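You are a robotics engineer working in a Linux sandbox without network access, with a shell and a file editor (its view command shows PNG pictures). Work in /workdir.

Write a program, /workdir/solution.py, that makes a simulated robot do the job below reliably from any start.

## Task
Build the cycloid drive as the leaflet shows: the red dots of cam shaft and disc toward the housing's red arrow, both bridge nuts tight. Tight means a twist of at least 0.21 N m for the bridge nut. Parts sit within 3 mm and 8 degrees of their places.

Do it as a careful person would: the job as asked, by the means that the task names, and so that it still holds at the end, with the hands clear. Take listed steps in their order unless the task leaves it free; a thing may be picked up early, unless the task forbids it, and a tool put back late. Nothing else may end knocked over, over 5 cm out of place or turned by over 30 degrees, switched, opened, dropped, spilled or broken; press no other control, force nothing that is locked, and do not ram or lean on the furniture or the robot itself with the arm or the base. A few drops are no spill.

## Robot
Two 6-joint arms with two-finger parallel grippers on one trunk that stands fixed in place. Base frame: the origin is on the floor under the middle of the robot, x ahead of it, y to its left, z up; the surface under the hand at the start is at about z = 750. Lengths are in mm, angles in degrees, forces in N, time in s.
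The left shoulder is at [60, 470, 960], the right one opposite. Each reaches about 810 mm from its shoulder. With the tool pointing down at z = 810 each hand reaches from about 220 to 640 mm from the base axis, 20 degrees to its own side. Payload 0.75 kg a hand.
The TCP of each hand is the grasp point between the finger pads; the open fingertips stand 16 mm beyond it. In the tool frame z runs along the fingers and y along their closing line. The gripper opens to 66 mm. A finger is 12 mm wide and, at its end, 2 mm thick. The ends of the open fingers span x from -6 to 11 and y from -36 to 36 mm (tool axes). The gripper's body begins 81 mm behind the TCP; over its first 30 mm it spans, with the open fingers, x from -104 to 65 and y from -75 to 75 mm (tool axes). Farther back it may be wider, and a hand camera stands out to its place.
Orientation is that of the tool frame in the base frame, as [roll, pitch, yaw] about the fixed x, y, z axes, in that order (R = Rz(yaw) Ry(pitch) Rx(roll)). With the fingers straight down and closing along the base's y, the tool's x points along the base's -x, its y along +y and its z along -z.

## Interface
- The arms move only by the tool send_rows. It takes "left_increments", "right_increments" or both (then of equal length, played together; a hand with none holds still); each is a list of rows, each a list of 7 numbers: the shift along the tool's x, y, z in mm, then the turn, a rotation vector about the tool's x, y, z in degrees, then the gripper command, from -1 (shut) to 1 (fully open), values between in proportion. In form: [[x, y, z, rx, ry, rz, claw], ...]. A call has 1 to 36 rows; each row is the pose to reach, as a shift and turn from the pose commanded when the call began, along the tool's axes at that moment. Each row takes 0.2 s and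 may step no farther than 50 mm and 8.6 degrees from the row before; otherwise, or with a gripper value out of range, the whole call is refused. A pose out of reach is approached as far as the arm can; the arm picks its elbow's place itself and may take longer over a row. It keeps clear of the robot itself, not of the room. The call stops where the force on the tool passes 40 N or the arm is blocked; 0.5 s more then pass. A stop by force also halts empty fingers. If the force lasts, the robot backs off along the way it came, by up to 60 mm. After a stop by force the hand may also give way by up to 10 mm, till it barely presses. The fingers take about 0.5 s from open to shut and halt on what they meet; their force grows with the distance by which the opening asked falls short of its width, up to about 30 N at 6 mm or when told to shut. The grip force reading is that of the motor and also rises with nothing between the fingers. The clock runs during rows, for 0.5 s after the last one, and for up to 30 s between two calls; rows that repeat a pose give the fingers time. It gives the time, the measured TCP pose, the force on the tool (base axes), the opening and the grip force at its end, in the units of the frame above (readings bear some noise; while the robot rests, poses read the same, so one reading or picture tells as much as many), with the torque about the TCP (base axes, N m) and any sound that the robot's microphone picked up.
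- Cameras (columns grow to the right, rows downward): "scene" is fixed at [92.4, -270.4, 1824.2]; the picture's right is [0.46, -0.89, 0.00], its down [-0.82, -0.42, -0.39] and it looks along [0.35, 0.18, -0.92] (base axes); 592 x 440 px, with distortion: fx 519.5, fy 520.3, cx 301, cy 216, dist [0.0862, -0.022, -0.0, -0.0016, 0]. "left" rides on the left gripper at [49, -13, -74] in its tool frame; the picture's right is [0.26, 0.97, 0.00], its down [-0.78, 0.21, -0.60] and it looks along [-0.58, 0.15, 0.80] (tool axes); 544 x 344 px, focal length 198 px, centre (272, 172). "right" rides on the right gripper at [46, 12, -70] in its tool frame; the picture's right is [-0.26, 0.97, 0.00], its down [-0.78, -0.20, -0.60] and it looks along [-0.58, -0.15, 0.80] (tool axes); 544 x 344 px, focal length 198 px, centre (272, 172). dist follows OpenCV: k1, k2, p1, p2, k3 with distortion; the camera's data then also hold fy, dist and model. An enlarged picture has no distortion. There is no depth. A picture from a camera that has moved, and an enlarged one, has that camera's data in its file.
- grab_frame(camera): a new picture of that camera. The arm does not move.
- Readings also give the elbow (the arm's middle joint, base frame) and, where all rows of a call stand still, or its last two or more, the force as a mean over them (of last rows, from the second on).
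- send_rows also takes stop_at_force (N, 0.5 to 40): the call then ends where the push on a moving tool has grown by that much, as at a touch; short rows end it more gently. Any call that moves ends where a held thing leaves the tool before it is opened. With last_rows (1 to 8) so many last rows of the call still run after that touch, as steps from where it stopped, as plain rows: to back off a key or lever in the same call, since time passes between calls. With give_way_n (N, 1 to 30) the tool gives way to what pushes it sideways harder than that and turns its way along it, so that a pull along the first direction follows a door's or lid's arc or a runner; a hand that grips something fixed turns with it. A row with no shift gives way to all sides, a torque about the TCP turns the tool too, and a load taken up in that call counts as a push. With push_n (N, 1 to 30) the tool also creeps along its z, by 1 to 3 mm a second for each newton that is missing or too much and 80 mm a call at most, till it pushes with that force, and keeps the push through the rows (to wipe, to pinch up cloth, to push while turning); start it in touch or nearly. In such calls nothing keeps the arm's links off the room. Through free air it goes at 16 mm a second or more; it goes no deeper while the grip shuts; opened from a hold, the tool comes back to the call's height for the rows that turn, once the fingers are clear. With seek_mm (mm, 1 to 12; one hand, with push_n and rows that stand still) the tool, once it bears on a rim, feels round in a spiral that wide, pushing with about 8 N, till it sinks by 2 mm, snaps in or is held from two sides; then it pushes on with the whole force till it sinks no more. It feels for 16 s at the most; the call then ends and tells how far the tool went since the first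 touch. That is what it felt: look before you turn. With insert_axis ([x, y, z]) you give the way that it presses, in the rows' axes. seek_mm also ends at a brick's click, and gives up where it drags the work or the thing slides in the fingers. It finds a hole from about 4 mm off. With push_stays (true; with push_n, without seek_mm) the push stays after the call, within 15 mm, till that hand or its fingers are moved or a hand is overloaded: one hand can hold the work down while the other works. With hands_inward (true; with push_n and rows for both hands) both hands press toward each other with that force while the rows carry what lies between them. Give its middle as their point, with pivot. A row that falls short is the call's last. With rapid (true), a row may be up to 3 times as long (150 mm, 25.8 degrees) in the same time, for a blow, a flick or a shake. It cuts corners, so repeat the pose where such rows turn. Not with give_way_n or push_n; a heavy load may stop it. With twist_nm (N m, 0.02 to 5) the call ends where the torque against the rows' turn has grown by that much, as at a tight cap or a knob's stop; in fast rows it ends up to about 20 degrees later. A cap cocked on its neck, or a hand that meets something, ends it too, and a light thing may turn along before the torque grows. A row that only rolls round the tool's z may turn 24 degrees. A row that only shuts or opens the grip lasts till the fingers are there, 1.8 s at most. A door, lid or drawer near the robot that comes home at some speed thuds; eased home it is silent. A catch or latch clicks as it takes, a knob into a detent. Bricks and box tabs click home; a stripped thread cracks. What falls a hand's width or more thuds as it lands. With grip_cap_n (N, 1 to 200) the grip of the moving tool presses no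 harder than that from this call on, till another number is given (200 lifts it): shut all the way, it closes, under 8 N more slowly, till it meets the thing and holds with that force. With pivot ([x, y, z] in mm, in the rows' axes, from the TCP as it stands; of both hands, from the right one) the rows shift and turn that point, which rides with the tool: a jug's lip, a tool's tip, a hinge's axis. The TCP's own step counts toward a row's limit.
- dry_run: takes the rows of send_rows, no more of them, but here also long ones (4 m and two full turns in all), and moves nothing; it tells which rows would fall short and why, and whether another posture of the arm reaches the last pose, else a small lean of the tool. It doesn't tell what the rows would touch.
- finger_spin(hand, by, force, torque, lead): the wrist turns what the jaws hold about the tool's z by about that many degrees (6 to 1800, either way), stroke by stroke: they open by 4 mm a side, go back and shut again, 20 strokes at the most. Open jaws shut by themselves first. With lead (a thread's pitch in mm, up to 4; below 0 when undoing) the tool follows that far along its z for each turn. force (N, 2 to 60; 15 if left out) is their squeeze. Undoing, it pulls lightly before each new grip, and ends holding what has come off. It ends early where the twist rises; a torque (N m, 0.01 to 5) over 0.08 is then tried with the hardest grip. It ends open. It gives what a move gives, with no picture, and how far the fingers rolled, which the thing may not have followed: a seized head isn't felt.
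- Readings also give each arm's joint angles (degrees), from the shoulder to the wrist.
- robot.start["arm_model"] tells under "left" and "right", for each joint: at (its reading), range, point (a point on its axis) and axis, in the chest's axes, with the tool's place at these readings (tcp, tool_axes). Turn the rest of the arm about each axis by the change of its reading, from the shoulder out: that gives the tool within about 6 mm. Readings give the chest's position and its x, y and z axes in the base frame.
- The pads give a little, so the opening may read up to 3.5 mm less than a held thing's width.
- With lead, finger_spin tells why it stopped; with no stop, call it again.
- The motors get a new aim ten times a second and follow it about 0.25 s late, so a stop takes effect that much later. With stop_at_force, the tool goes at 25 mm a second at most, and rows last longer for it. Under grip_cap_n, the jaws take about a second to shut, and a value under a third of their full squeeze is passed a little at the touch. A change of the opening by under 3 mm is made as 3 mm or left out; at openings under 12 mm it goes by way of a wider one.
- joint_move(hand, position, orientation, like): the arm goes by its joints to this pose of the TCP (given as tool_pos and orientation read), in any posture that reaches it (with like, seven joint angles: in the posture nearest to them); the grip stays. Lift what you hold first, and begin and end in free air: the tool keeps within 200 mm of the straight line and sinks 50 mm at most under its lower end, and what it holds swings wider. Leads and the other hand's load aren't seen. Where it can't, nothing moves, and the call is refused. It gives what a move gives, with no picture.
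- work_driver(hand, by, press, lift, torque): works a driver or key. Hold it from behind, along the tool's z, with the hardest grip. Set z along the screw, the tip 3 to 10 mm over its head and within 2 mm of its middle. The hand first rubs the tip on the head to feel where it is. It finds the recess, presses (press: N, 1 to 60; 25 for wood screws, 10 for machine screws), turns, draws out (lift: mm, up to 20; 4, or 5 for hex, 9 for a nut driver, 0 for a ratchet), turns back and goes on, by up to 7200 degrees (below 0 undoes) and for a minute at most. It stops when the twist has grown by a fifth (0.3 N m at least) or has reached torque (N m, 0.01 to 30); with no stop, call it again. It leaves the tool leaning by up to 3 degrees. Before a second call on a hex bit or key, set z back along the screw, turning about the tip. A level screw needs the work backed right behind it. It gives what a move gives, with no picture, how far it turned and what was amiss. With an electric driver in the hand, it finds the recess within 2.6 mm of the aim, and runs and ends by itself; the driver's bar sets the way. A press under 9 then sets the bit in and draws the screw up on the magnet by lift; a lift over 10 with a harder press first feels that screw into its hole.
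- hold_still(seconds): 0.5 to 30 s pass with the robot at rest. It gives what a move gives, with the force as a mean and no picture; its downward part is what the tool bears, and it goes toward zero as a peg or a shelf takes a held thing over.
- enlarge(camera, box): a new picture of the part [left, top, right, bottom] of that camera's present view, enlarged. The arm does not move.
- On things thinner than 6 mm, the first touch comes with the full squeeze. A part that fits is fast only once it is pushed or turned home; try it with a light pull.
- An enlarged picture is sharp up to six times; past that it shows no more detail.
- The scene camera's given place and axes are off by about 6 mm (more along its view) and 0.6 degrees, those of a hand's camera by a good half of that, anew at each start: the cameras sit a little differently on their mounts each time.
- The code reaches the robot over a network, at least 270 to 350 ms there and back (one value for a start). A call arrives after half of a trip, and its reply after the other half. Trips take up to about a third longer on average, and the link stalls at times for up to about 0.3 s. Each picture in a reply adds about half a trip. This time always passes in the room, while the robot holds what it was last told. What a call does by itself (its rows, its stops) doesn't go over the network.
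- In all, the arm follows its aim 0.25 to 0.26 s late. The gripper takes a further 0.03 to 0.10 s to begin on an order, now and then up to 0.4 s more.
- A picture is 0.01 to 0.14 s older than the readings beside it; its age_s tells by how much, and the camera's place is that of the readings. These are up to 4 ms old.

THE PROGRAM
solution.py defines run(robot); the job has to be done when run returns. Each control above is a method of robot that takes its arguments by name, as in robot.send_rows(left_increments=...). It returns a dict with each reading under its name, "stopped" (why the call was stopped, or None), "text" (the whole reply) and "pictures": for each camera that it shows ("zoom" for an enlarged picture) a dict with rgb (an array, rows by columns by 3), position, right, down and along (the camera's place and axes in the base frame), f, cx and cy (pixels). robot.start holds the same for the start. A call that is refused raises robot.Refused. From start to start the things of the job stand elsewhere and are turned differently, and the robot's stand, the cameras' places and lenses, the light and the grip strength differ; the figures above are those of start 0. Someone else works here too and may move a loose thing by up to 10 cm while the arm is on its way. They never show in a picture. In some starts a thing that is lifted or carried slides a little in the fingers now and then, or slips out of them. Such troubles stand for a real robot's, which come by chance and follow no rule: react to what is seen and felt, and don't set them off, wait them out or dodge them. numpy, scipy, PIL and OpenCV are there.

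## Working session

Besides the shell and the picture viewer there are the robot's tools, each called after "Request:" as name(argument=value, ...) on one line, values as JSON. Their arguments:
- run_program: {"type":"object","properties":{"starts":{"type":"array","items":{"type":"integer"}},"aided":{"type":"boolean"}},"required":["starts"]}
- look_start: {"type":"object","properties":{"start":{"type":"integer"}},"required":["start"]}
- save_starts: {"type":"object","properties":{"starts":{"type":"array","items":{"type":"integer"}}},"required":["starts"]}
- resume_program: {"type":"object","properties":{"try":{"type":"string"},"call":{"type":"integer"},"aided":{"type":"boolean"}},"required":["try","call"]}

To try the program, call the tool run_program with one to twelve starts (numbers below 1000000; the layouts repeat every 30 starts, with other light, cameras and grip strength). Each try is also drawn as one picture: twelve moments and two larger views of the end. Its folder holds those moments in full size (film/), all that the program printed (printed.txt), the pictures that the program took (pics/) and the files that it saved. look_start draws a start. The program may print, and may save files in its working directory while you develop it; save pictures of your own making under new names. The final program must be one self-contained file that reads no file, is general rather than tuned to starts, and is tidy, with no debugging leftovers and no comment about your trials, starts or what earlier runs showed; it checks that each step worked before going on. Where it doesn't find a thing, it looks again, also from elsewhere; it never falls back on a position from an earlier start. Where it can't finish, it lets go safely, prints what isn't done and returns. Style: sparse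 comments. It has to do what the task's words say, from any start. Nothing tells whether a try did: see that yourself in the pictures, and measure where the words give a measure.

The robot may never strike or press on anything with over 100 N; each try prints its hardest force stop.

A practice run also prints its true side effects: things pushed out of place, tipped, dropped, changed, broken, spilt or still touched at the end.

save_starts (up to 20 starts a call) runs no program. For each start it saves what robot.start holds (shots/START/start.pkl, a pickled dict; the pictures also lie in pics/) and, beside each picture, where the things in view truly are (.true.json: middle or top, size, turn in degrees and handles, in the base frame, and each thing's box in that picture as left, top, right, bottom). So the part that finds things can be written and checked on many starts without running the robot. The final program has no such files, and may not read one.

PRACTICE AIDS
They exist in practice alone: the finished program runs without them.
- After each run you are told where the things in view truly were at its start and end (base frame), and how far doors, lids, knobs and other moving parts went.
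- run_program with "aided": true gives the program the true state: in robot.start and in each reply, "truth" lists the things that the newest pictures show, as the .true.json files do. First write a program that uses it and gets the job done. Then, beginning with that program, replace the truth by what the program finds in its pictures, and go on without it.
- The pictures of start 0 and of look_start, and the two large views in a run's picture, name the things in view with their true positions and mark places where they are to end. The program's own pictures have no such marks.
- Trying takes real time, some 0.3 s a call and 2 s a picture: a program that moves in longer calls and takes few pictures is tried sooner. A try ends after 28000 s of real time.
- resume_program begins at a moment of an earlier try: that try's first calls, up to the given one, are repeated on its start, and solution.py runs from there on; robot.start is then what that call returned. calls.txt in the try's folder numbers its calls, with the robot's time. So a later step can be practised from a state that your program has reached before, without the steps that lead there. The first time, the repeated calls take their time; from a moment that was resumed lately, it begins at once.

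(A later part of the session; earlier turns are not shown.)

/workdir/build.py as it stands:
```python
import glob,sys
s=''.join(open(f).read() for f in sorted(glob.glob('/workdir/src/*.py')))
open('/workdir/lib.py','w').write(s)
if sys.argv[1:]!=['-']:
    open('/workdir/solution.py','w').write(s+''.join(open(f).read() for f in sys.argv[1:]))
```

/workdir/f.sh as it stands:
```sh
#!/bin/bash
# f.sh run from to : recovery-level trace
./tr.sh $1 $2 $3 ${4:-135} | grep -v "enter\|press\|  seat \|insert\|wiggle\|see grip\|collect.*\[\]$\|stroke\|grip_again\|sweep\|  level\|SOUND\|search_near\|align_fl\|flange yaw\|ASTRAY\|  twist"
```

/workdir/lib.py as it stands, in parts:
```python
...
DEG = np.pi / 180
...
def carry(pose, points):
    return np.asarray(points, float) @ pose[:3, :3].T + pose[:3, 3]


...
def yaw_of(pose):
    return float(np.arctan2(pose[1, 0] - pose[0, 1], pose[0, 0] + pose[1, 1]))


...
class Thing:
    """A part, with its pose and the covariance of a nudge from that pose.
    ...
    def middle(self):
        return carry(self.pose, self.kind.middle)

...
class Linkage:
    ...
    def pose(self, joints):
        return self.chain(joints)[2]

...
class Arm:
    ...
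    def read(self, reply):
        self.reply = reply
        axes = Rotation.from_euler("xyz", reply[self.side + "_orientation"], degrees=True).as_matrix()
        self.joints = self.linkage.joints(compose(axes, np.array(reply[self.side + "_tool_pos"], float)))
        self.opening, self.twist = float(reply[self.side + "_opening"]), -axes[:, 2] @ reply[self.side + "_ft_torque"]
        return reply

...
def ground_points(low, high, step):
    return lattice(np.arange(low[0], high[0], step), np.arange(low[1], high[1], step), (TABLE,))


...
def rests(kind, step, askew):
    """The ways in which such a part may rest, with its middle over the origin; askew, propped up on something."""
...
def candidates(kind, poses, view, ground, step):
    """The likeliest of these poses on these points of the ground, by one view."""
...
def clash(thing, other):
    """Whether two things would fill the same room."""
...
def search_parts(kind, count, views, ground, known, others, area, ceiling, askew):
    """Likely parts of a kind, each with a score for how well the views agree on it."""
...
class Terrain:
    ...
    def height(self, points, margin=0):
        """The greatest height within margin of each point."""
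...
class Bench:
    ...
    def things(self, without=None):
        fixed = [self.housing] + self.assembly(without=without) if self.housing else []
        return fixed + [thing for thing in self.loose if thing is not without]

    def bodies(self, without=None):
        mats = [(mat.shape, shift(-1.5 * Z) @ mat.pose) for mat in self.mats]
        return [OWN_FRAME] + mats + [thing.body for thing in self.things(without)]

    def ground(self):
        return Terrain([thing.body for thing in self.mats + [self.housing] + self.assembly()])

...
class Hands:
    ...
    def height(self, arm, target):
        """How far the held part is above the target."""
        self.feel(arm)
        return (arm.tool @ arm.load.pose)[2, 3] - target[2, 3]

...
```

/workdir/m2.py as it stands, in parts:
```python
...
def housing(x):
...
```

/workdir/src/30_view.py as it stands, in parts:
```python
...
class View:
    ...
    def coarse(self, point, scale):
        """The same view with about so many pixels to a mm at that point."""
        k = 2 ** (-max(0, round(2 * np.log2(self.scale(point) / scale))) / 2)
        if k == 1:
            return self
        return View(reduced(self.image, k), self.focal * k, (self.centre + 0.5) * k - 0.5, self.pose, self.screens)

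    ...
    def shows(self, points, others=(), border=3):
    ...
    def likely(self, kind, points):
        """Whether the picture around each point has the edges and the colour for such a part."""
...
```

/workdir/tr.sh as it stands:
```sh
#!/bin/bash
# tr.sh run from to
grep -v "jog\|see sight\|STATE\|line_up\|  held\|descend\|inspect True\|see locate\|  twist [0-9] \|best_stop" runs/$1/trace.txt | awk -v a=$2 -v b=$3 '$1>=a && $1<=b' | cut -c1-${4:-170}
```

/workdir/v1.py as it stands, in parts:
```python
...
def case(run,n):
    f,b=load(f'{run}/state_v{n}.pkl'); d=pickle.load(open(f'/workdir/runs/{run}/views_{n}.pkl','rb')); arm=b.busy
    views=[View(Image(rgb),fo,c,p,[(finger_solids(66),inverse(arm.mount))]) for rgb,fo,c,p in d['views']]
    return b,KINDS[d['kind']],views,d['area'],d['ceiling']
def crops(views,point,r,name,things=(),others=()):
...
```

```bash
cd /workdir; ./f.sh 040_start24 700 1400 170 | tail -40; cat v1.py v2.py off.py; ls runs/040_start24 | tr '\n' ' ' | sed 's/k[0-9]*_[a-z_]*.jpg //g'
```

```text
   709 #367   study bridge nut k22 n2 sc 0.88 [292.67 255.51 767.14] lean 0.9 d [ 1.13 -1.11  1.64 -0.72 -0.47 -0.24]
   709 #367   any_grip 4.3 left width 30.5 at [-2.  2.  8.] hand tilt 7
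   723 #374   grip left bridge nut [293. 256. 766.] lean 0 tilt 7 [-0.7   0.69 -0.91  0.02 -0.01  0.09] F[-3.  2.  5.] op29.5
   732 #380 FORCED DROP bridge nut 10 19 [336. 108. 886.] [([309.0, 216.0, 765.0], 0)]
   775 #407   collect cpu 93 ['bridge nut'] [(433, 145, 766, 0, 0.86), (309, 219, 766, 0, 0.84)]
   775 #407   collect cpu 93 ['bridge nut'] [(433, 145, 766, 0, 0.86), (309, 219, 766, 0, 0.84)]
   792 #412   study bridge nut k25 n2 sc 0.89 [310.25 218.13 766.93] lean 1.1 d [ 1.17 -0.49  1.43 -0.89 -0.58 -0.15]
   792 #412   any_grip 4.6 left width 30.5 at [-2.  2.  8.] hand tilt 7
   806 #420   grip left bridge nut [310. 218. 766.] lean 0 tilt 7 [ 0.31 -0.42 -0.15 -0.24 -0.45 -0.02] F[-2.  2.  0.] op29.5
   817 #426 FORCED DROP bridge nut 15 18 [276. -76. 869.] [([326.0, 5.0, 757.0], 0), ([432.0, 142.0, 765.0], 0)]
   831 #437   locate None bridge nut yaw 134.9 {'shaft': -21, 'disc': -66, 'flange': -83}
   831 #437   confirm False
   881 #466   collect cpu 98 ['bridge nut'] [(433, 145, 766, 0, 0.86), (327, 7, 758, 0, 0.88)]
   881 #466   collect cpu 98 ['bridge nut'] [(433, 145, 766, 0, 0.86), (327, 7, 758, 0, 0.88)]
   896 #471   study bridge nut k36 n2 sc 0.89 [327.15   7.74 758.51] lean 1.1 d [-0.01  0.27  1.01 -0.99 -0.53 -0.04]
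   896 #471   any_grip 0.7 right width 30.5 at [-1. -2.  8.] hand tilt 0
   924 #484   grip right bridge nut [327.   8. 758.] lean 0 tilt 0 [0.08 0.27 2.12 0.33 0.11 0.13] F[2. 3. 5.] op29.2
   931 #487   install raised Unfinished('nut upright at the seat')
   945 #491 STOPPED send_rows stopped in row 4 (right hand): the force on the tool passed its limit at 45 N (the readings are from after the stop); the commanded pose is 
   949 #493   set_down raised Stopped('stopped in row 4 (right hand): the force on the tool passed its limit at 45 N (the readings are from after the stop); the commanded
exec(open('/workdir/off.py').read())
def case(run,n):
    f,b=load(f'{run}/state_v{n}.pkl'); d=pickle.load(open(f'/workdir/runs/{run}/views_{n}.pkl','rb')); arm=b.busy
    views=[View(Image(rgb),fo,c,p,[(finger_solids(66),inverse(arm.mount))]) for rgb,fo,c,p in d['views']]
    return b,KINDS[d['kind']],views,d['area'],d['ceiling']
def crops(views,point,r,name,things=(),others=()):
    out=[]
    for v in views:
        if v.shows(point[None],border=20)[0]:
            u=v.project(point); s=r*v.scale(point); k=150/s; M=np.array([[k,0,150-k*u[0]],[0,k,150-k*u[1]]])
            im=cv2.warpAffine(np.clip(255*(v.rgb/230.)**.7,0,255).astype(np.uint8),M,(300,300),flags=cv2.INTER_CUBIC)
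            for t in things:
                for q in v.project(v.contour(t.shape,t.pose,others)[0]): cv2.circle(im,tuple(int(a) for a in (M@np.r_[q,1])*16),10,(0,255,0),-1,cv2.LINE_AA,4)
            out.append(im[...,::-1])
    cv2.imwrite('/workdir/v/'+name,np.concatenate(out[:5],1))
exec(open('/workdir/v1.py').read())
import glob
n=sorted(int(p.split('_')[-1][:-4]) for p in glob.glob('/workdir/runs/039_start11/views*'))[-1]
b,kind,views,area,ceil=case('039_start11',n); P=np.array([345,-46,785.])
for askew in (False,True):
    found=search_parts(kind,1,views,b.ground(),b.things(),b.bodies(),area,ceil,askew)
    print([(t.middle.round(),round(t.score,2)) for t in sorted(found,key=lambda t:-t.score)[:4]])
    step=2.1; pts=ground_points(P[:2]-12,P[:2]+12,step); pts[:,2]=b.ground().height(pts)
    for v in views:
        if v.shows(P[None],border=20)[0]:
            c=candidates(kind,rests(kind,step,askew),v,pts,step); print('  ',v.coarse(P,1.8/step).likely(kind,pts+14*Z).mean().round(2),[(carry(p,kind.middle).round(),p[:3,2].round(1),any(clash(Thing(kind,p),o) for o in b.things())) for p in c[:2]])
crops(views,P,45,'m.png')
"""offline: restore a state with a fake robot"""
import os,sys
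os.makedirs('/tmp/off',exist_ok=True); os.chdir('/tmp/off')
exec(open('/workdir/lib.py').read()); exec(open('/workdir/trace.py').read())
class Fake:
    class Refused(Exception): pass
    def __init__(s): s.start=pickle.load(open('/workdir/shots/0/start.pkl','rb'))
    def hold_still(s,**k): return s.start
def load(path):
    f=Fitter(Fake()); d=restore(f.bench,'/workdir/runs/'+path)
    for a in f.bench.arms: a.joints=d['arms'][a.side]['joints']
    return f,f.bench
calls.txt film film.png pics printed.txt solution.py state_f159.pkl state_f221.pkl state_f269.pkl state_f318.pkl state_f319.pkl state_f363.pkl state_f407.pkl state_f466.pkl state_v216.pkl state_v264.pkl state_v318.pkl state_v363.pkl state_v407.pkl state_v466.pkl study_221.pkl study_225.pkl study_269.pkl study_273.pkl study_323.pkl study_367.pkl study_412.pkl study_471.pkl trace.txt views_216.pkl views_264.pkl views_318.pkl views_363.pkl views_407.pkl views_466.pkl 
```

```bash
cd /workdir; tail -12 runs/040_start24/trace.txt | cut -c1-420; tail -8 runs/040_start24/calls.txt | cut -c1-200; cat runs/040_start24/printed.txt | tail -20 | cut -c1-300
```

```text
   924 #484   best_stop right 0.2 seat [282. -75. 812.] 0
   924 #484   best_stop right 0.2 seat [282. -75. 812.] 0
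   931 #486   held bridge nut k39 sc 0.74 sh 0.97 d [-0.42  0.16  0.13 -0.1  -0.91 -0.01]
   931 #486   inspect True [ 0.56  0.15 13.32] [ 0.02 -0.   -1.  ]
   931 #487   see sight_housing housing k40 sc 0.90 sh 0.41 d [-0.6   0.97  0.44  0.11  0.07  0.  ]
   931 #487   insert raised Unfinished('nut upright at the seat')
   931 #487   install raised Unfinished('nut upright at the seat')
   931 #487   best_stop right 104.1 spot [ 290. -270.  750.] 0
   944 #490       jog steer [ 0.    1.81  0.    0.15 -1.61 -0.07] got [-0.01  0.19 -0.01  0.19 -1.26  0.38] [ 293.25 -267.17  762.71]
   945 #491 STOPPED send_rows stopped in row 4 (right hand): the force on the tool passed its limit at 45 N (the readings are from after the stop); the commanded pose is now the measured one
   949 #493   descend raised Stopped('stopped in row 4 (right hand): the force on the tool passed its limit at 45 N (the readings are from after the stop); the commanded pose is now the measured one')
   949 #493   set_down raised Stopped('stopped in row 4 (right hand): the force on the tool passed its limit at 45 N (the readings are from after the stop); the commanded pose is now the measured one')
487 932.1 s enlarge
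488 940.3 s send_rows
489 941.9 s send_rows
490 943.8 s send_rows
491 945.3 s send_rows
492 947.6 s send_rows
493 948.6 s joint_move
494 952.8 s send_rows
FULL SEARCH needed
nut upright at the seat
```

View /workdir/runs/040_start24/film.png

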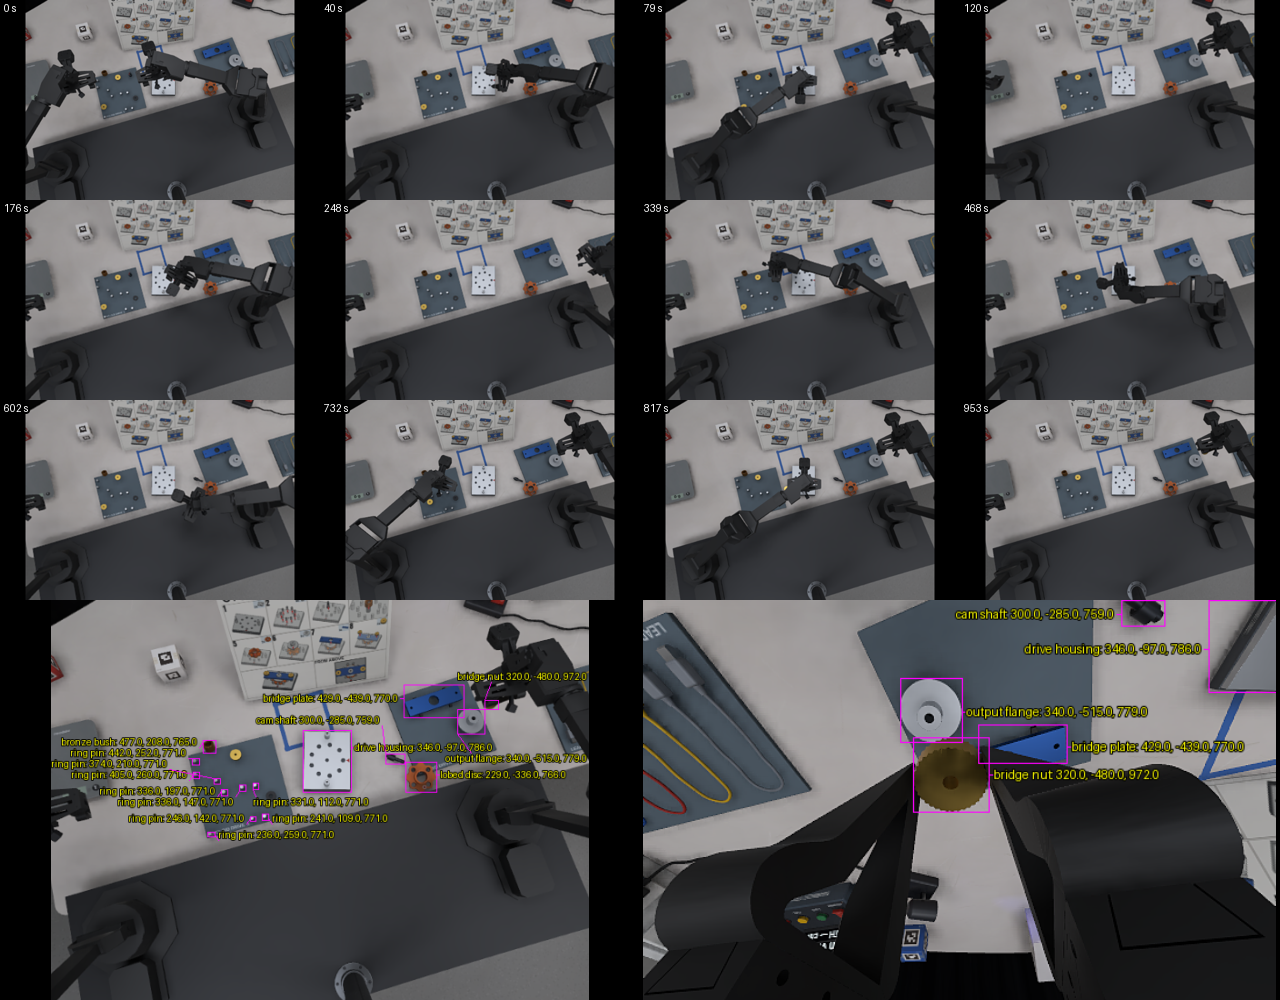

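```bash
cd /workdir; ./f.sh 040_start22 190 1400 170 | head -60; ls runs/040_start22/views*
```

```text
   244 #147   collect cpu 10 ['bridge plate'] [(433, -345, 770, 0, 0.95)]
   244 #147   collect cpu 13 ['lobed disc'] [(303, -216, 765, 7, 0.81)]
   244 #147   collect cpu 16 ['output flange'] [(298, -412, 779, 0, 0.84)]
   244 #147   collect cpu 24 ['bush', 'bridge nut'] [(329, 168, 768, 0, 0.89), (262, 297, 766, 0, 0.84), (431, 237, 766, 0, 0.78)]
   244 #147   collect cpu 28 ['stand'] [(291, 177, 761, 0, 0.71)]
   244 #147   collect cpu 35 ['cam shaft'] [(453, 178, 786, 0, 0.77)]
   244 #147   collect cpu 49 ['ring pin'] [(345, 285, 771, 0, 0.79), (336, 210, 771, 0, 0.79), (324, 325, 771, 0, 0.77), (276, 214, 771, 0, 0.75), (389, 194, 771, 0, 0.75
   285 #152   study cam shaft k0 n2 sc 0.76 [452.55 178.35 785.82] lean 0.1 d [-0.72  0.07 -0.03  0.06 -0.05  0.84]
   285 #152   any_grip 1.2 left width 10 at [ 0.  0. 42.] hand tilt 0
   301 #160   grip left cam shaft [453. 178. 786.] lean 0 tilt 0 [ 0.64 -0.56  0.04 -0.64 -0.84 -0.06] F[-1.  1.  0.] op8.6
   310 #166 FORCED DROP cam shaft 11 30 [425. 113. 901.] [([439.0, 148.0, 786.0], 0)]
   357 #195   collect cpu 57 ['cam shaft'] [(442, 151, 786, 0, 0.73)]
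   357 #195   collect cpu 57 ['cam shaft'] [(442, 151, 786, 0, 0.73)]
   373 #200   study cam shaft k3 n2 sc 0.74 [441.64 150.72 785.29] lean 0.1 d [ 0.01 -0.09 -0.56  0.07 -0.02 -0.76]
   373 #200   any_grip 1.1 left width 10 at [ 0.  0. 42.] hand tilt 0
   387 #208   grip left cam shaft [442. 151. 786.] lean 0 tilt 0 [ 0.18  0.11  1.43 -0.53 -0.5  -0.01] F[ 1. -2.  0.] op8.6
   398 #214 FORCED DROP cam shaft 20 28 [324. -11. 899.] [([339.0, 42.0, 759.0], 90)]
   462 #248   study cam shaft k6 n2 sc 0.60 [339.56  43.76 761.34] lean 89.4 d [  -1.75   -0.32    7.5  -128.64  100.71   -4.21]
   462 #248   collect cpu 65 ['cam shaft'] [(340, 44, 762, 90, 0.51)]
   462 #248   collect cpu 65 ['cam shaft'] [(340, 44, 762, 90, 0.51)]
   474 #252   study cam shaft k8 n2 sc 0.52 [338.86  42.4  756.07] lean 89.6 d [ -0.75  -1.43  -6.07  86.75 -67.49  -0.55]
   474 #252   any_grip 20.0 left width 10 at [ 0. -1. 42.] hand tilt 38
   489 #259   grip left cam shaft [339.  42. 757.] lean 90 tilt 52 [-0.35  1.6  -1.98  0.77  0.19  0.11] F[-0.  1.  4.] op8.6
   502 #265 FORCED DROP cam shaft 27 36 [305. -19. 952.] [([278.0, 16.0, 785.0], 90)]
   517 #276   locate None cam shaft yaw 44.0 {'shaft': 0, 'disc': 126, 'flange': 89}
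   517 #276   confirm False
   563 #305   install raised Unfinished('FULL SEARCH needed')
   581 #311   study bridge nut k15 n2 sc 0.87 [262.54 298.17 766.73] lean 1.3 d [ 0.35  0.84  1.23 -1.01 -0.88 -0.24]
   581 #311   any_grip 0.4 left width 30.5 at [-1.  2.  8.] hand tilt 0
   593 #318   grip left bridge nut [263. 298. 766.] lean 0 tilt 0 [-0.64  0.43 -1.35 -0.15 -0.18  0.27] F[-0.  2.  1.] op29.5
   603 #324 FORCED DROP bridge nut 14 25 [288. 148. 881.] [([326.0, 219.0, 765.0], 180)]
   649 #353   collect cpu 83 ['bridge nut'] [(431, 237, 766, 0, 0.78)]
   666 #358   study bridge nut k18 n2 sc 0.39 [312.49 147.75 772.45] lean 62.3 d [ 2.11 -2.34  2.86  9.09 -0.15  0.25]
   666 #358   collect cpu 85 ['bridge nut'] [(431, 237, 766, 0, 0.78)]
   677 #362   study bridge nut k20 n2 sc 0.88 [430.24 236.08 767.68] lean 1.1 d [-0.32 -1.07  2.18 -0.58 -0.96 -0.27]
   677 #362   any_grip 0.5 left width 30.5 at [-1.  1.  8.] hand tilt 0
   691 #370   grip left bridge nut [430. 236. 766.] lean 0 tilt 0 [ 0.41 -0.18  1.09 -0.34 -0.56 -0.06] F[0. 1. 0.] op29.2
   701 #376 FORCED DROP bridge nut 12 21 [357. 104. 867.] [([326.0, 219.0, 765.0], 180)]
   743 #403   collect cpu 90 ['bridge nut'] [(395, 161, 766, 0, 0.85)]
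   759 #408   study bridge nut k23 n2 sc 0.78 [324.97 221.27 766.81] lean 178.8 d [  -1.31    1.83   15.68 -160.41    2.59  -20.28]
   770 #412   study bridge nut k25 n2 sc 0.37 [344.84 146.61 773.29] lean 61.6 d [-4.27 -3.05  3.97 10.96 -0.48 -0.06]
   780 #416   study bridge nut k27 n2 sc 0.36 [318.61  22.69 787.98] lean 111.6 d [ -12.1    -7.68    4.36  -33.93  -52.02 -166.93]
   780 #416   collect cpu 92 ['bridge nut'] [(395, 161, 766, 0, 0.85)]
   790 #420   study bridge nut k29 n2 sc 0.88 [395.45 160.7  767.26] lean 1.2 d [ 0.49 -0.16  1.76 -0.97 -0.72 -0.18]
   790 #420   any_grip 0.4 left width 30.5 at [-1.  1.  8.] hand tilt 0
   804 #428   grip left bridge nut [395. 161. 766.] lean 0 tilt 0 [-1.95  0.52 -0.62  0.09  0.16 -0.06] F[-2.  2.  5.] op29.5
   813 #434 FORCED DROP bridge nut 8 18 [383. 136. 868.] [([326.0, 219.0, 765.0], 180)]
   859 #463   collect cpu 97 ['bridge nut'] [(396, 161, 766, 0, 0.83)]
   859 #463   collect cpu 99 ['bridge nut'] [(396, 161, 766, 0, 0.83), (324, 220, 767, 13, 0.64)]
   875 #468   study bridge nut k32 n2 sc 0.88 [395.9  160.94 767.26] lean 1.3 d [ 0.34 -0.42  1.76 -0.93 -0.86 -0.25]
   875 #468   any_grip 0.4 left width 30.5 at [-1.  1.  8.] hand tilt 0
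   887 #475   grip left bridge nut [396. 161. 766.] lean 0 tilt 0 [-0.48  1.25 -1.05  0.11 -0.07  0.32] F[-1.  2.  4.] op29.5
   891 #478   install raised Unfinished('nut upright at the seat')
   908 #485   set_down [250. 160. 758.] 0 True
runs/040_start22/views_195.pkl
runs/040_start22/views_243.pkl
runs/040_start22/views_305.pkl
runs/040_start22/views_353.pkl
runs/040_start22/views_403.pkl
runs/040_start22/views_463.pkl
```

```bash
cd /workdir; cat src/20_parts.py
```

```text
# ---------------------------------------------------------------- parts

TABLE = 750.0
MAT_SIDE, MAT_HEIGHT, RAILS = 240.0, 8.0, 7.0
PLATE = 25.8
RING = polar(45.0, np.arange(9) * 40 * DEG)
POSTS = np.array([(0, 68.0, 0), (0, -68.0, 0)])
ECCENTRIC = 3.0
CAM_FOOT, CAM_TOP, SHAFT_TOP = 7.8, 27.6, 55.7
BRIDGE_LEVEL, NUT_LEVEL, STUD = 26.3, 36.3, 45.35


class Kind:
    """What all parts of one sort share.

    period: the turn about z after which it looks the same, 0 for any.
    width, level: the width between the fingers, and the height at which their tips hold it.
    slant: a tilt of the hand that is still fine for fitting it.
    marks: points that are red.
    detail: the most pixels to a mm at which its outline is smooth.
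    least: the score from which close looks count as having seen it.
    """

    def __init__(self, name, shape, period=0.0, width=0.0, level=0.0, slant=10 * DEG, marks=(), stain=None,
                 rolls=False, reversible=False, detail=30.0, least=0.6):
        self.name, self.shape, self.period = name, shape, period
        self.width, self.level, self.slant = width, level, slant
        self.marks = np.array(marks, float).reshape(-1, 3)
        self.stain, self.detail, self.least = stain, detail, least
        self.rolls, self.reversible = rolls, reversible
        self.corners = np.concatenate([solid.corners for solid in shape.solids])
        self.height = self.corners[:, 2].max()
        self.radius = np.linalg.norm(self.corners[:, :2], axis=1).max()
        self.middle = Z * self.height / 2
        self.span = 2 * np.linalg.norm(self.corners - self.middle, axis=1).max()
        self.flip = shift(2 * self.middle) @ turn(X * np.pi)

    def resting(self, axes):
        """The pose with these axes in which it rests over the origin."""
        pose = axes @ shift(-self.middle)
        return shift(-Z * carry(pose, self.corners)[:, 2].min()) @ pose


def housing_shape():
    shape = Shape(2.0).slab(64, 82, 12, PLATE)
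    shape.solids.append(block((-66, -85, 0), (66, 85, 12)))
    shape.circle(5.17, PLATE)
    for hole in RING:
        shape.circle(6.17, PLATE, hole)
    for post in POSTS:
        shape.rod(7.5, PLATE, PLATE + BRIDGE_LEVEL, post, rims=(False, True))
        shape.rod(3.0, PLATE + BRIDGE_LEVEL, PLATE + STUD, post, chamfers=(0, 1.05), rims=(False, True))
    return shape.polygon(np.array([(53.55, 0, 0), (63, 6, 0), (63, -6, 0)]) + Z * (PLATE + 0.25))


def shaft_shape():
    shape = Shape(1.2).rod(5, 0, CAM_FOOT, chamfers=(1.2, 0), rims=(True, False))
    shape.rod(9, CAM_FOOT, CAM_TOP, (ECCENTRIC, 0), chamfers=(0, 1.15)).circle(2.3, CAM_TOP + 0.1, (7.95, 0))
    shape.rod(5, CAM_TOP, SHAFT_TOP, chamfers=(0, 1.2), rims=(False, True))
    bar = Shape(0.6).polygon(np.array([(0, 1, 0), (3.7, 1, 0), (3.7, -1, 0), (0, -1, 0)]) + Z * (SHAFT_TOP + 0.1))
    return shape.edge(bar.points, bar.tangents)


def disc_shape():
    t = np.arange(150) * 2 * np.pi / 150
    tangent = unit(polar(45, t + np.pi / 2) - polar(9 * ECCENTRIC, 9 * t + np.pi / 2))
    profile = polar(45, t) - polar(ECCENTRIC, 9 * t) - 6.65 * np.cross(tangent, Z)
    shape = Shape(2.0).edge(profile + Z * 8.1, tangent).rod(19.4, 8.1, 20, rims=(False, True))
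    shape.solids.append(Solid([p + Z * z for p in profile[::3] for z in (0, 8.1)]))
    for hole in polar(29.1, (22.5 + 90 * np.arange(4)) * DEG):
        shape.circle(6.65, 8.1, hole)
    return shape.circle(15.4, 20).circle(3.35, 8.2, (29.5, -2.65)).circle(5.25, 8.2, (29.5, -2.65))


def flange_shape():
    shape = Shape(2.0).rod(36, 17.3, 22.3).rod(14, 22.3, 42.5, rims=(False, True)).circle(5.43, 42.5)
    shape.solids += flange_pins().solids
    return shape


def flange_pins():
    shape = Shape(0.7)
    for pin in polar(29.1, (22.5 + 90 * np.arange(4)) * DEG):
        shape.rod(3.0, 0, 17.3, pin, chamfers=(0.8, 0), rims=(False, False))
    return shape


def bridge_shape():
    shape = Shape(2.0).slab(22.6, 80, 0, 10).circle(14.7, 10)
    for post in POSTS:
        shape.circle(3.6, 10, post)
    return shape


def nut_shape():
    return Shape(1.5).rod(15.05, 4.7, 15).rod(7.5, 0, 4.7).circle(3.05, 15).circle(3.05, 0)


def mat_shape():
    return Shape(6.0).slab(MAT_SIDE / 2, MAT_SIDE / 2, 0, MAT_HEIGHT)


HOUSING = Kind("housing", housing_shape(), 2 * np.pi, marks=[(60, 0, PLATE + 0.3)])
MAT = Kind("mat", mat_shape(), np.pi / 2)
STAND = Kind("stand", Shape(1.5).rod(15, 0, 6).circle(6, 6), stain="dark")
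PIN = Kind("ring pin", Shape(1.2).rod(6, 0, 26, chamfers=(1.2, 1.2)), 0, 12, 15, 24 * DEG,
           rolls=True, reversible=True, least=0.5)
SHAFT = Kind("cam shaft", shaft_shape(), 2 * np.pi, 10, 41, 20 * DEG,
             [(7.95, 0, CAM_TOP + 0.2), (2, 0, SHAFT_TOP + 0.2)], "dark", rolls=True, least=0.42)
BUSH = Kind("bush", Shape(1.5).rod(15, 0, 19.2).circle(9.45, 19.2).circle(9.45, 0), 0, 30, 9, 14 * DEG,
            stain="warm", rolls=True, reversible=True)
DISC = Kind("lobed disc", disc_shape(), 2 * np.pi, 38.8, 13, marks=[(29.5, -2.65, 8.3)], stain="warm")
FLANGE = Kind("output flange", flange_shape(), np.pi / 2, 28, 29)
BRIDGE = Kind("bridge plate", bridge_shape(), np.pi, 45.2, 3, stain="blue")
NUT = Kind("bridge nut", nut_shape(), 0, 30.5, 7, 4 * DEG, stain="warm", rolls=True, detail=1.6)


class Thing:
    """A part, with its pose and the covariance of a nudge from that pose.

    A held one has its pose in the tool's frame, a width between the fingers, and an origin that it was taken from.
    """

    def __init__(self, kind, pose, place=3.0, angle=3 * DEG):
        self.kind, self.shape, self.pose = kind, kind.shape, pose
        self.width, self.origin = kind.width, None
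        self.doubt(place, angle)

    def doubt(self, place, angle):
        self.spread = np.diag(np.r_[np.ones(3) * place, np.ones(3) * angle] ** 2)

    def turn_by(self, vector):
        self.pose = shift(self.middle) @ turn(vector) @ shift(-self.middle) @ self.pose

    def learn(self, firmness, pull):
        self.spread = np.linalg.inv(np.linalg.inv(self.spread) + firmness)
        self.pose = nudge(self.pose, self.spread @ pull)

    @property
    def middle(self):
        return carry(self.pose, self.kind.middle)

    @property
    def corners(self):
        return carry(self.pose, self.kind.corners)

    @property
    def body(self):
        return self.shape, self.pose


# ---------------------------------------------------------------- the hand

TIP = 16.0
PAD_X = 3.3
PAD = np.array([PAD_X, 0, TIP - 2])
FINGER_SECTIONS = [(TIP, -1.7, 8.3, 0.0, 1.7), (-15, -12.3, 14.8, 3.15, 14.9), (-33, -18, 27, 5, 24),
                   (-50, -18, 30, 5, 26), (-81, -18, 20, 5, 26)]


def finger_corners(section, side, opening):
    z, back, front, inner, outer = section
    return np.array([(x, side * (opening / 2 + y), z)
                     for x, y in ((back, inner), (front, inner), (front, outer), (back, outer))])


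def finger_solids(opening):
    shape = Shape()
    for side in (1, -1):
        rings = [finger_corners(section, side, opening) for section in FINGER_SECTIONS]
        shape.solids += [Solid(np.concatenate(part)) for part in (rings[:2], rings[1:3], rings[2:])]
    return shape


def finger_edges(opening):
    shape = Shape(1.0)
    for side in (1, -1):
        tip, root = (finger_corners(section, side, opening) for section in FINGER_SECTIONS[:2])
        shape.line(tip[0], tip[1]).line(tip[0], root[0]).line(tip[2], root[2])
    return shape


def finger_points(opening):
    points = []
    for side in (1, -1):
        rings = np.array([finger_corners(section, side, opening) for section in FINGER_SECTIONS])
        rings = np.concatenate([rings, (rings + np.roll(rings, 1, 1)) / 2], 1)
        for low, high, count in zip(rings, rings[1:], (6, 2, 2, 2)):
            points += [low + (high - low) * k / count for k in range(count)]
    return np.concatenate(points)


def lattice(xs, ys, zs):
    return np.array(list(itertools.product(xs, ys, zs)), float)


BODY_POINTS = np.concatenate([
    lattice((-25, 0, 25), np.linspace(-75, 75, 7), (-81, -110)),
    lattice((40, 68), (-28, 0, 28), (-68, -95)),
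    lattice((-104, -80, -55), (-32, 0, 32), (-85,)),
    lattice((-120,), (-32, 0, 32), (-105, -130, -155)),
    lattice((-35, 0, 35), (-35, 0, 35), (-140, -170, -200, -230)),
])
```

```bash
cd /workdir; python3 build.py - ; cat > v3.py <<'E'
exec(open('/workdir/v1.py').read())
b,kind,views,area,ceil=case('040_start22',305); P=np.array([278,16,785.])
print(area,ceil,len(views),b.housing.pose[:3,3],yaw_of(b.housing.pose)/DEG)
for askew in (False,True):
    t0=time.time()
    found=search_parts(kind,1,views,b.ground(),b.things(),b.bodies(),area,ceil,askew)
    print(time.time()-t0,[(t.middle.round(),round(t.score,2)) for t in sorted(found,key=lambda t:-t.score)[:6]])
    step=2.1; pts=ground_points(P[:2]-12,P[:2]+12,step); pts[:,2]=b.ground().height(pts)
    for v in views:
        if v.shows(P[None],border=20)[0]:
            c=candidates(kind,rests(kind,step,askew),v,pts,step); print('  ',v.coarse(P,1.8/step).likely(kind,pts+14*Z).mean().round(2),[(carry(p,kind.middle).round(),p[:3,2].round(1),any(clash(Thing(kind,p),o) for o in b.things())) for p in c[:2]])
crops(views,P,55,'m.png')
E
python3 v3.py; cat src/30_view.py | sed -n 1,140p
```

```text
[[ 180.   -180.72]
 [ 445.14  119.28]] 813.0999999999999 14 [293.06 -36.53 750.  ] 56.373205509115664
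2.4014675617218018 [(array([278.,  18., 780.]), np.float64(0.52)), (array([292.,  37., 779.]), np.float64(0.5)), (array([292.,  37., 779.]), np.float64(0.5)), (array([339., -82., 804.]), np.float64(0.33)), (array([337., -80., 804.]), np.float64(0.33)), (array([415.,  92., 756.]), np.float64(0.33))]
   0.92 [(array([279.,  19., 782.]), array([-0.6, -0.8,  0. ]), False)]
   0.81 [(array([279.,  19., 782.]), array([-0.4, -0.9,  0. ]), True)]
   0.81 [(array([277.,  19., 782.]), array([-0.6, -0.8,  0. ]), True)]
   0.8 [(array([277.,  19., 782.]), array([-0.6, -0.8,  0. ]), True)]
   0.0 []
   0.87 [(array([277.,  17., 782.]), array([-0.6, -0.8,  0. ]), True)]
   0.83 [(array([279.,  19., 782.]), array([-0.6, -0.8,  0. ]), False)]
   0.88 [(array([277.,  17., 782.]), array([-0.6, -0.8,  0. ]), True)]
   0.9 [(array([279.,  17., 782.]), array([-0.6, -0.8,  0. ]), False)]
   0.85 [(array([279.,  17., 782.]), array([-0.6, -0.8,  0. ]), False)]
3.7782742977142334 [(array([ 308., -135.,  771.]), np.float64(0.36)), (array([327., -85., 798.]), np.float64(0.36)), (array([278.,  21., 786.]), np.float64(0.35)), (array([275.,  17., 789.]), np.float64(0.35)), (array([228., -84., 771.]), np.float64(0.34)), (array([273.,  40., 798.]), np.float64(0.31))]
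   0.92 [(array([279.,  25., 797.]), array([-0.3, -0.7, -0.6]), False), (array([266.,   8., 789.]), array([0.9, 0.3, 0.3]), False)]
   0.81 [(array([268.,  25., 797.]), array([ 0.2, -0.7, -0.6]), False), (array([289.,  17., 797.]), array([-0.3,  0.7,  0.6]), False)]
   0.81 [(array([266.,  27., 797.]), array([ 0.4, -0.7, -0.6]), False), (array([285.,  14., 797.]), array([-0.7,  0.2,  0.6]), False)]
   0.8 [(array([268.,  19., 797.]), array([0.2, 0.7, 0.6]), False), (array([287.,  27., 797.]), array([-0.1, -0.8, -0.6]), False)]
   0.0 []
   0.87 [(array([283.,  12., 797.]), array([ 0.2,  0.7, -0.6]), False)]
   0.83 [(array([285.,  19., 797.]), array([ 0.2,  0.7, -0.6]), False), (array([266.,   6., 789.]), array([-0.7,  0.6,  0.3]), False)]
   0.88 [(array([272.,  12., 789.]), array([-0.6, -0.8,  0.3]), True)]
   0.9 [(array([266.,  17., 797.]), array([ 0.5,  0.6, -0.6]), False), (array([285.,  27., 789.]), array([ 0.8,  0.5, -0.3]), False)]
   0.85 [(array([283.,  25., 789.]), array([ 0.7,  0.7, -0.3]), False), (array([266.,   8., 797.]), array([ 0.4,  0.7, -0.6]), True)]


# ---------------------------------------------------------------- pictures

def sample(image, uv):
    uv = np.ascontiguousarray(uv, np.float32)
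    flat = uv.reshape(-1, 2)
    padded = np.zeros(((len(flat) // 256 + 1) * 256, 2), np.float32)
    padded[:len(flat)] = flat
    out = cv2.remap(image, padded.reshape(-1, 256, 2), None, cv2.INTER_LINEAR)
    return out.reshape((len(padded),) + image.shape[2:])[:len(flat)].reshape(uv.shape[:-1] + image.shape[2:])


class Image:
    def __init__(self, rgb):
        self.rgb = rgb


@functools.lru_cache(maxsize=8)
def reduced(image, factor):
    return Image(cv2.resize(image.rgb.astype(np.float32), None, fx=factor, fy=factor, interpolation=cv2.INTER_AREA))


@functools.lru_cache(maxsize=10)
def edge_maps(image):
    """The squared gradient as size and doubled direction, its noise level, and the clear directions."""
    smooth = cv2.GaussianBlur(np.sqrt(image.rgb.astype(np.float32) + 4), (0, 0), 1.0)
    gx = cv2.Scharr(smooth, cv2.CV_32F, 1, 0, scale=1 / 32)
    gy = cv2.Scharr(smooth, cv2.CV_32F, 0, 1, scale=1 / 32)
    ones = np.ones((1, 3), np.float32)
    xx, yy, xy = (cv2.transform(a * b, ones) for a, b in ((gx, gx), (gy, gy), (gx, gy)))
    field = cv2.merge([xx + yy, xx - yy, 2 * xy])
    grain = float(np.median(field[::3, ::3, 0])) + 2e-4
    return field, grain, field[..., 1:] / (field[..., :1] + 6 * grain)


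def doubled(normals):
    return np.stack([normals[..., 0] ** 2 - normals[..., 1] ** 2, 2 * normals[..., 0] * normals[..., 1]], -1)


class View:
    """A picture, the camera's pose, and the bodies before the lens in the camera's frame."""

    def __init__(self, image, focal, centre, pose, screens=(), arm=None):
        self.image, self.rgb, self.size = image, image.rgb, np.array(image.rgb.shape[1::-1])
        self.focal, self.centre, self.pose, self.screens = focal, np.asarray(centre, float), pose, list(screens)
        self.arm, self.joints = arm, arm and arm.joints

    @property
    def eye(self):
        return self.pose[:3, 3]

    def seen_from(self, pose):
        other = copy.copy(self)
        other.pose = pose
        return other

    def coarse(self, point, scale):
        """The same view with about so many pixels to a mm at that point."""
        k = 2 ** (-max(0, round(2 * np.log2(self.scale(point) / scale))) / 2)
        if k == 1:
            return self
        return View(reduced(self.image, k), self.focal * k, (self.centre + 0.5) * k - 0.5, self.pose, self.screens)

    def local(self, points):
        return (points - self.eye) @ self.pose[:3, :3]

    def project(self, points):
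        local = self.local(points)
        return self.focal * local[..., :2] / np.maximum(local[..., 2:], 1) + self.centre

    def rays(self, uv):
        flat = (np.asarray(uv, float) - self.centre) / self.focal
        return np.concatenate([flat, np.ones(flat.shape[:-1] + (1,))], -1) @ self.pose[:3, :3].T

    def on_level(self, uv, z):
        rays = self.rays(uv)
        return self.eye + rays * ((z - self.eye[2]) / np.minimum(rays[..., 2:], -1e-3))

    def scale(self, point):
        return self.focal / max(self.local(point)[2], 1)

    def shows(self, points, others=(), border=3):
        uv = self.project(points)
        seen = ((uv > border) & (uv < self.size - 1 - border)).all(1) & (self.local(points)[:, 2] > 20)
        bodies = [(shape, self.pose @ pose, 0.8) for shape, pose in self.screens]
        for shape, pose, margin in bodies + [(shape, pose, 0.3) for shape, pose in others]:
            if seen.any():
                back = inverse(pose)
                seen[seen] = ~shape.hides(carry(back, points[seen]), carry(back, self.eye), margin)
        return seen

    def place(self, outline, pose):
        """An outline's points in the room, and their normals in the picture."""
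        points, tangents = carry(pose, outline[0]), outline[1] @ pose[:3, :3].T
        along = self.project(points + 0.1 * tangents) - self.project(points)
        return points, unit(along[:, ::-1] * [1, -1])

    def contour(self, shape, pose, others=()):
        """The part of the outline that is in sight, and its share of the whole."""
        points, normals = self.place(shape.outline(carry(inverse(pose), self.eye)), pose)
        seen = self.shows(points, others)
        return points[seen], normals[seen], float(seen.mean())

    def scan(self, points, normals, offsets):
        """How well the picture's edges agree with a contour, for each of these shifts of it."""
        local = self.local(points).astype(np.float32)
        moves = (offsets @ self.pose[:3, :3]).astype(np.float32)
        x, y, z = (moves[:, k, None] + local[:, k] for k in range(3))
        zoom = np.float32(self.focal) / np.maximum(z, 1)
        u, v = x * zoom + np.float32(self.centre[0]), y * zoom + np.float32(self.centre[1])
        flow = cv2.remap(edge_maps(self.image)[2], u, v, cv2.INTER_LINEAR)
        return flow.reshape(len(moves), -1) @ doubled(normals).astype(np.float32).ravel() / len(points)

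    def edges(self, uv, normals, span):
        """How far along each normal the picture has an edge, and how clear that edge is."""
        steps = np.arange(-np.ceil(span) - 1, np.ceil(span) + 1.1, 0.5)
        field, grain, _ = edge_maps(self.image)
        field = sample(field, uv[:, None] + steps[:, None] * normals[:, None])
        across = (field[..., 1:] * doubled(normals)[:, None]).sum(-1)
        size = np.sqrt(np.maximum(field[..., 0] + across, 0) / 2)
        clear = np.maximum(across, 0) / (field[..., 0] + 12 * grain)
        peak = (size[:, 2:-2] >= size[:, 1:-3]) & (size[:, 2:-2] >= size[:, 3:-1])
        merit = peak * clear[:, 2:-2] * size[:, 2:-2] ** 0.4 * np.exp(-0.7 * (steps[2:-2] / span) ** 2)
        row, best = np.arange(len(uv)), merit.argmax(1) + 2
        before, at, after = size[row, best - 2], size[row, best], size[row, best + 2]
        fine = np.clip(0.5 * (before - after) / np.minimum(before - 2 * at + after, -1e-9), -0.7, 0.7)
        return steps[best] + fine, clear[row, best] * (merit.max(1) > 0)

    def slopes(self, points, normals, origin):
        """How each edge point moves along its normal with a nudge about origin."""
        local = self.local(points)
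        inner = np.c_[normals, -(normals * local[:, :2]).sum(1) / local[:, 2]] * self.focal / local[:, 2:]
        outer = inner @ self.pose[:3, :3].T
        return np.c_[outer, np.cross(points - origin, outer)]

    def likely(self, kind, points):
        """Whether the picture around each point has the edges and the colour for such a part."""
        def share(sign, window):
            size = max(3, int(window * self.scale(points.mean(0))))
```

View /workdir/v/m.png

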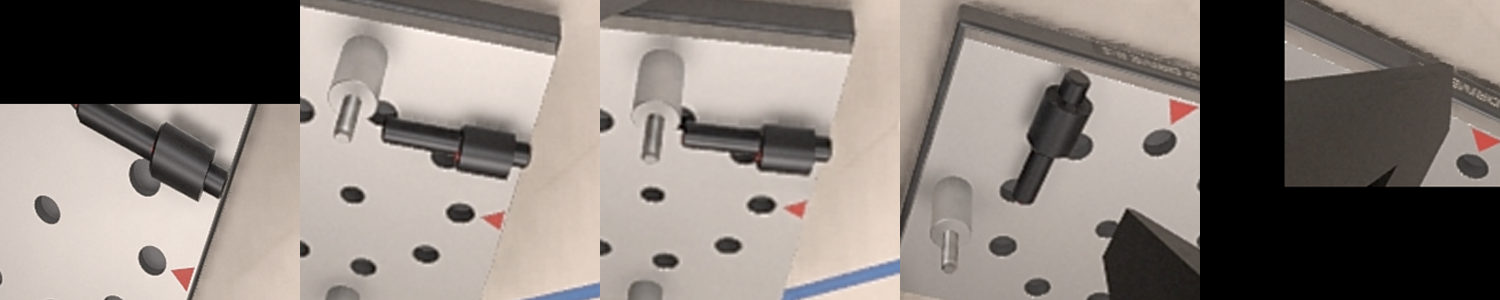

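```bash
cd /workdir; cat src/30_view.py | sed -n 140,207p; sed -n 60,200p src/10_geometry.py
```

```text
            size = max(3, int(window * self.scale(points.mean(0))))
            return sample(cv2.blur(sign.astype(np.float32), (size, size)), self.project(points))

        r, g, b = cv2.split(self.rgb.astype(np.float32))
        good = share(np.linalg.norm(edge_maps(self.image)[2], axis=2) > 0.6, min(kind.span, 60)) > 0.12
        if kind.stain == "dark":
            around = cv2.medianBlur(g.astype(np.uint8), int(35 * self.scale(points.mean(0))) * 2 + 1)
            good &= share(g < 0.7 * around, 18) > 0.35
        elif kind.stain:
            good &= share(r > 1.5 * b + 4 if kind.stain == "warm" else b > 1.45 * r + 4, kind.radius * 1.5) > 0.25
        return good

    def redness(self, points, others=()):
        """For the points in sight, whether each is red."""
        r, g, b = sample(self.rgb.astype(np.float32), self.project(points[self.shows(points, others)])).T
        return (r > 1.6 * g + 5) & (g < 1.35 * b + 10)


# ---------------------------------------------------------------- fitting shapes to pictures

class Fit:
    """A shape's pose in one view, how firmly the view fixes it, and how well the edges agree."""

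    def __init__(self, view, shape, pose, prior, firmness, others=(), spans=(1.6, 0.9, 0.5, 0.3)):
        self.view, self.pose, self.score, self.share = view, pose, 0.0, 0.0
        self.firmness, self.pull = np.zeros((6, 6)), np.zeros(6)
        for span in spans:
            points, normals, self.share = view.contour(shape, self.pose, others)
            if len(points) < 12:
                self.score = 0.0
                return
            span = max(2.0, span * view.scale(points.mean(0)))
            offsets, clear = view.edges(view.project(points), normals, span)
            slopes = view.slopes(points, normals, self.pose[:3, 3])
            back, step = firmness @ gap(self.pose, prior), np.zeros(6)
            for soft in (1.0, 0.6, 0.4, 0.3):
                weight = clear / (1 + ((offsets - slopes @ step) / (soft * span)) ** 2)
                self.firmness = slopes.T @ (slopes * weight[:, None])
                step = np.linalg.solve(self.firmness + firmness, slopes.T @ (weight * offsets) + back)
            misses = offsets - slopes @ step
            self.pull = slopes.T @ (weight * misses)
            self.pose = nudge(self.pose, step)
            self.score = float((np.sqrt(clear) * np.exp(-0.5 * (misses / (0.5 * span)) ** 2)).mean())

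    def softened(self, slack):
        """Firmness and pull, given that the camera's own pose is known only so well."""
        ease = np.linalg.inv(np.eye(6) + self.firmness * slack ** 2)
        firmness = ease @ self.firmness
        return (firmness + firmness.T) / 2, ease @ self.pull


def grid(reach, step, axes=(X, Y)):
    line = np.arange(-round(reach / step), round(reach / step) + 1) * step
    a, b = (v.ravel() for v in np.meshgrid(line, line))
    return a[:, None] * axes[0] + b[:, None] * axes[1]


def match(view, shape, poses, offsets, step, others=(), keep=3):
    """The best of these poses, each moved by its best offset."""
    found = []
    for pose in poses:
        small = view.coarse(pose[:3, 3], 1.8 / step)
        points, normals, share = small.contour(shape, pose, others)
        if len(points) >= 12:
            thin = slice(None, None, len(points) // 120 + 1)
            scores = small.scan(points[thin], normals[thin], offsets)
            found.append((float(scores.max()) * min(1.0, 2 * share), shift(offsets[scores.argmax()]) @ pose))
    return sorted(found, key=lambda item: -item[0])[:keep]
def inverse(pose):
    out = np.eye(4)
    out[:3, :3] = pose[:3, :3].T
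    out[:3, 3] = -pose[:3, :3].T @ pose[:3, 3]
    return out


def carry(pose, points):
    return np.asarray(points, float) @ pose[:3, :3].T + pose[:3, 3]


def nudge(pose, step):
    """Shifts by step[:3] and turns by step[3:] about the pose's origin, along the outer axes."""
    out = turn(step[3:]) @ pose
    out[:3, 3] = pose[:3, 3] + step[:3]
    return out


def gap(pose, other):
    """The nudge that takes pose to other."""
    return np.r_[other[:3, 3] - pose[:3, 3], turn_of(other @ inverse(pose))]


def lean(pose):
    return float(np.arccos(np.clip(pose[2, 2], -1, 1)))


def lies(pose):
    return bool(abs(pose[2, 2]) < 0.7)


def yaw_of(pose):
    return float(np.arctan2(pose[1, 0] - pose[0, 1], pose[0, 0] + pose[1, 1]))


def standing(position, yaw=0.0):
    return shift(position) @ turn(Z * yaw)


def upright(pose, z):
    return standing([*pose[:2, 3], z], yaw_of(pose))


class Solid:
    """A convex body, as the planes that bound it."""

    def __init__(self, corners):
        self.corners = np.asarray(corners, float)
        self.planes = np.unique(ConvexHull(self.corners).equations.round(5), axis=0)
        self.middle = (self.corners.min(0) + self.corners.max(0)) / 2
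        self.radius = np.linalg.norm(self.corners - self.middle, axis=1).max()

    def distance(self, points):
        return (points @ self.planes[:, :3].T + self.planes[:, 3]).max(-1)

    def hides(self, points, eye, margin):
        ray = eye - points
        along = np.clip(((self.middle - points) * ray).sum(1) / (ray * ray).sum(1), 0, 1)
        off = np.linalg.norm(points + along[:, None] * ray - self.middle, axis=1)
        near = off < self.radius + abs(margin)
        if near.any():
            start = points[near] @ self.planes[:, :3].T + self.planes[:, 3] - margin
            slope = ray[near] @ self.planes[:, :3].T
            slope[np.abs(slope) < 1e-9] = 1e-9
            cut = -start / slope
            enter = np.where(slope < 0, cut, 0).max(1)
            leave = np.where(slope > 0, cut, 1).min(1)
            near[near] = np.maximum(enter, 0) < np.minimum(leave, 1)
        return near


def block(low, high):
    return Solid(list(itertools.product(*zip(low, high))))


class Shape:
    """The edges that a thing shows and the solids that it is made of."""

    def __init__(self, step=1.5):
        self.step = step
        self.points = np.zeros((0, 3))
        self.tangents = np.zeros((0, 3))
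        self.rods = []
        self.solids = []

    def edge(self, points, tangents):
        self.points = np.r_[self.points, points]
        self.tangents = np.r_[self.tangents, np.broadcast_to(unit(tangents), points.shape)]
        return self

    def spread(self, length):
        count = max(2, int(length / self.step + 0.37))
        return (np.arange(count) + 0.5) / count

    def line(self, a, b):
        a, b = np.asarray(a, float), np.asarray(b, float)
        return self.edge(a + self.spread(norm(b - a))[:, None] * (b - a), b - a)

    def polygon(self, corners):
        for a, b in zip(corners, np.roll(corners, -1, 0)):
            self.line(a, b)
        return self

    def circle(self, radius, z, at=(0, 0)):
        angle = self.spread(2 * np.pi * radius) * 2 * np.pi
        return self.edge(polar(radius, angle, z) + [at[0], at[1], 0], polar(1, angle + np.pi / 2))

    def rod(self, radius, low, high, at=(0, 0), chamfers=(0, 0), rims=(True, True)):
        rings = []
        for z, way, chamfer, rim in zip((low, high), (1, -1), chamfers, rims):
            for r, h in sorted({(radius - chamfer, z), (radius, z + way * chamfer)}):
                rings.append(polar(r, np.arange(24) * np.pi / 12, h) + [at[0], at[1], 0])
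                if rim:
                    self.circle(r, h, at)
        self.rods.append((radius, low + chamfers[0], high - chamfers[1], np.array([at[0], at[1], 0.0])))
        self.solids.append(Solid(np.concatenate(rings)))
        return self

    def slab(self, x, y, low, high):
        self.solids.append(block((-x, -y, low), (x, y, high)))
        return self.polygon(np.array([(x, y, high), (-x, y, high), (-x, -y, high), (x, -y, high)]))

    def hides(self, points, eye, margin):
        hidden = np.zeros(len(points), bool)
        for solid in self.solids:
            hidden |= solid.hides(points, eye, margin)
        return hidden

    def outline(self, eye):
        """The edge points that face the eye, and their tangents."""
        points, tangents = [self.points], [self.tangents]
        for radius, low, high, at in self.rods:
            way = eye - at
            half = np.arccos(min(1.0, radius / (np.hypot(way[0], way[1]) + 1e-9)))
            z = low + self.spread(high - low) * (high - low)
            for side in (half, -half):
                points.append(polar(radius, heading(way) + side, z) + at)
                tangents.append(np.tile(Z, (len(z), 1)))
        points, tangents = np.concatenate(points), np.concatenate(tangents)
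        front = ~self.hides(points, eye, -0.15)
        return points[front], tangents[front]
```

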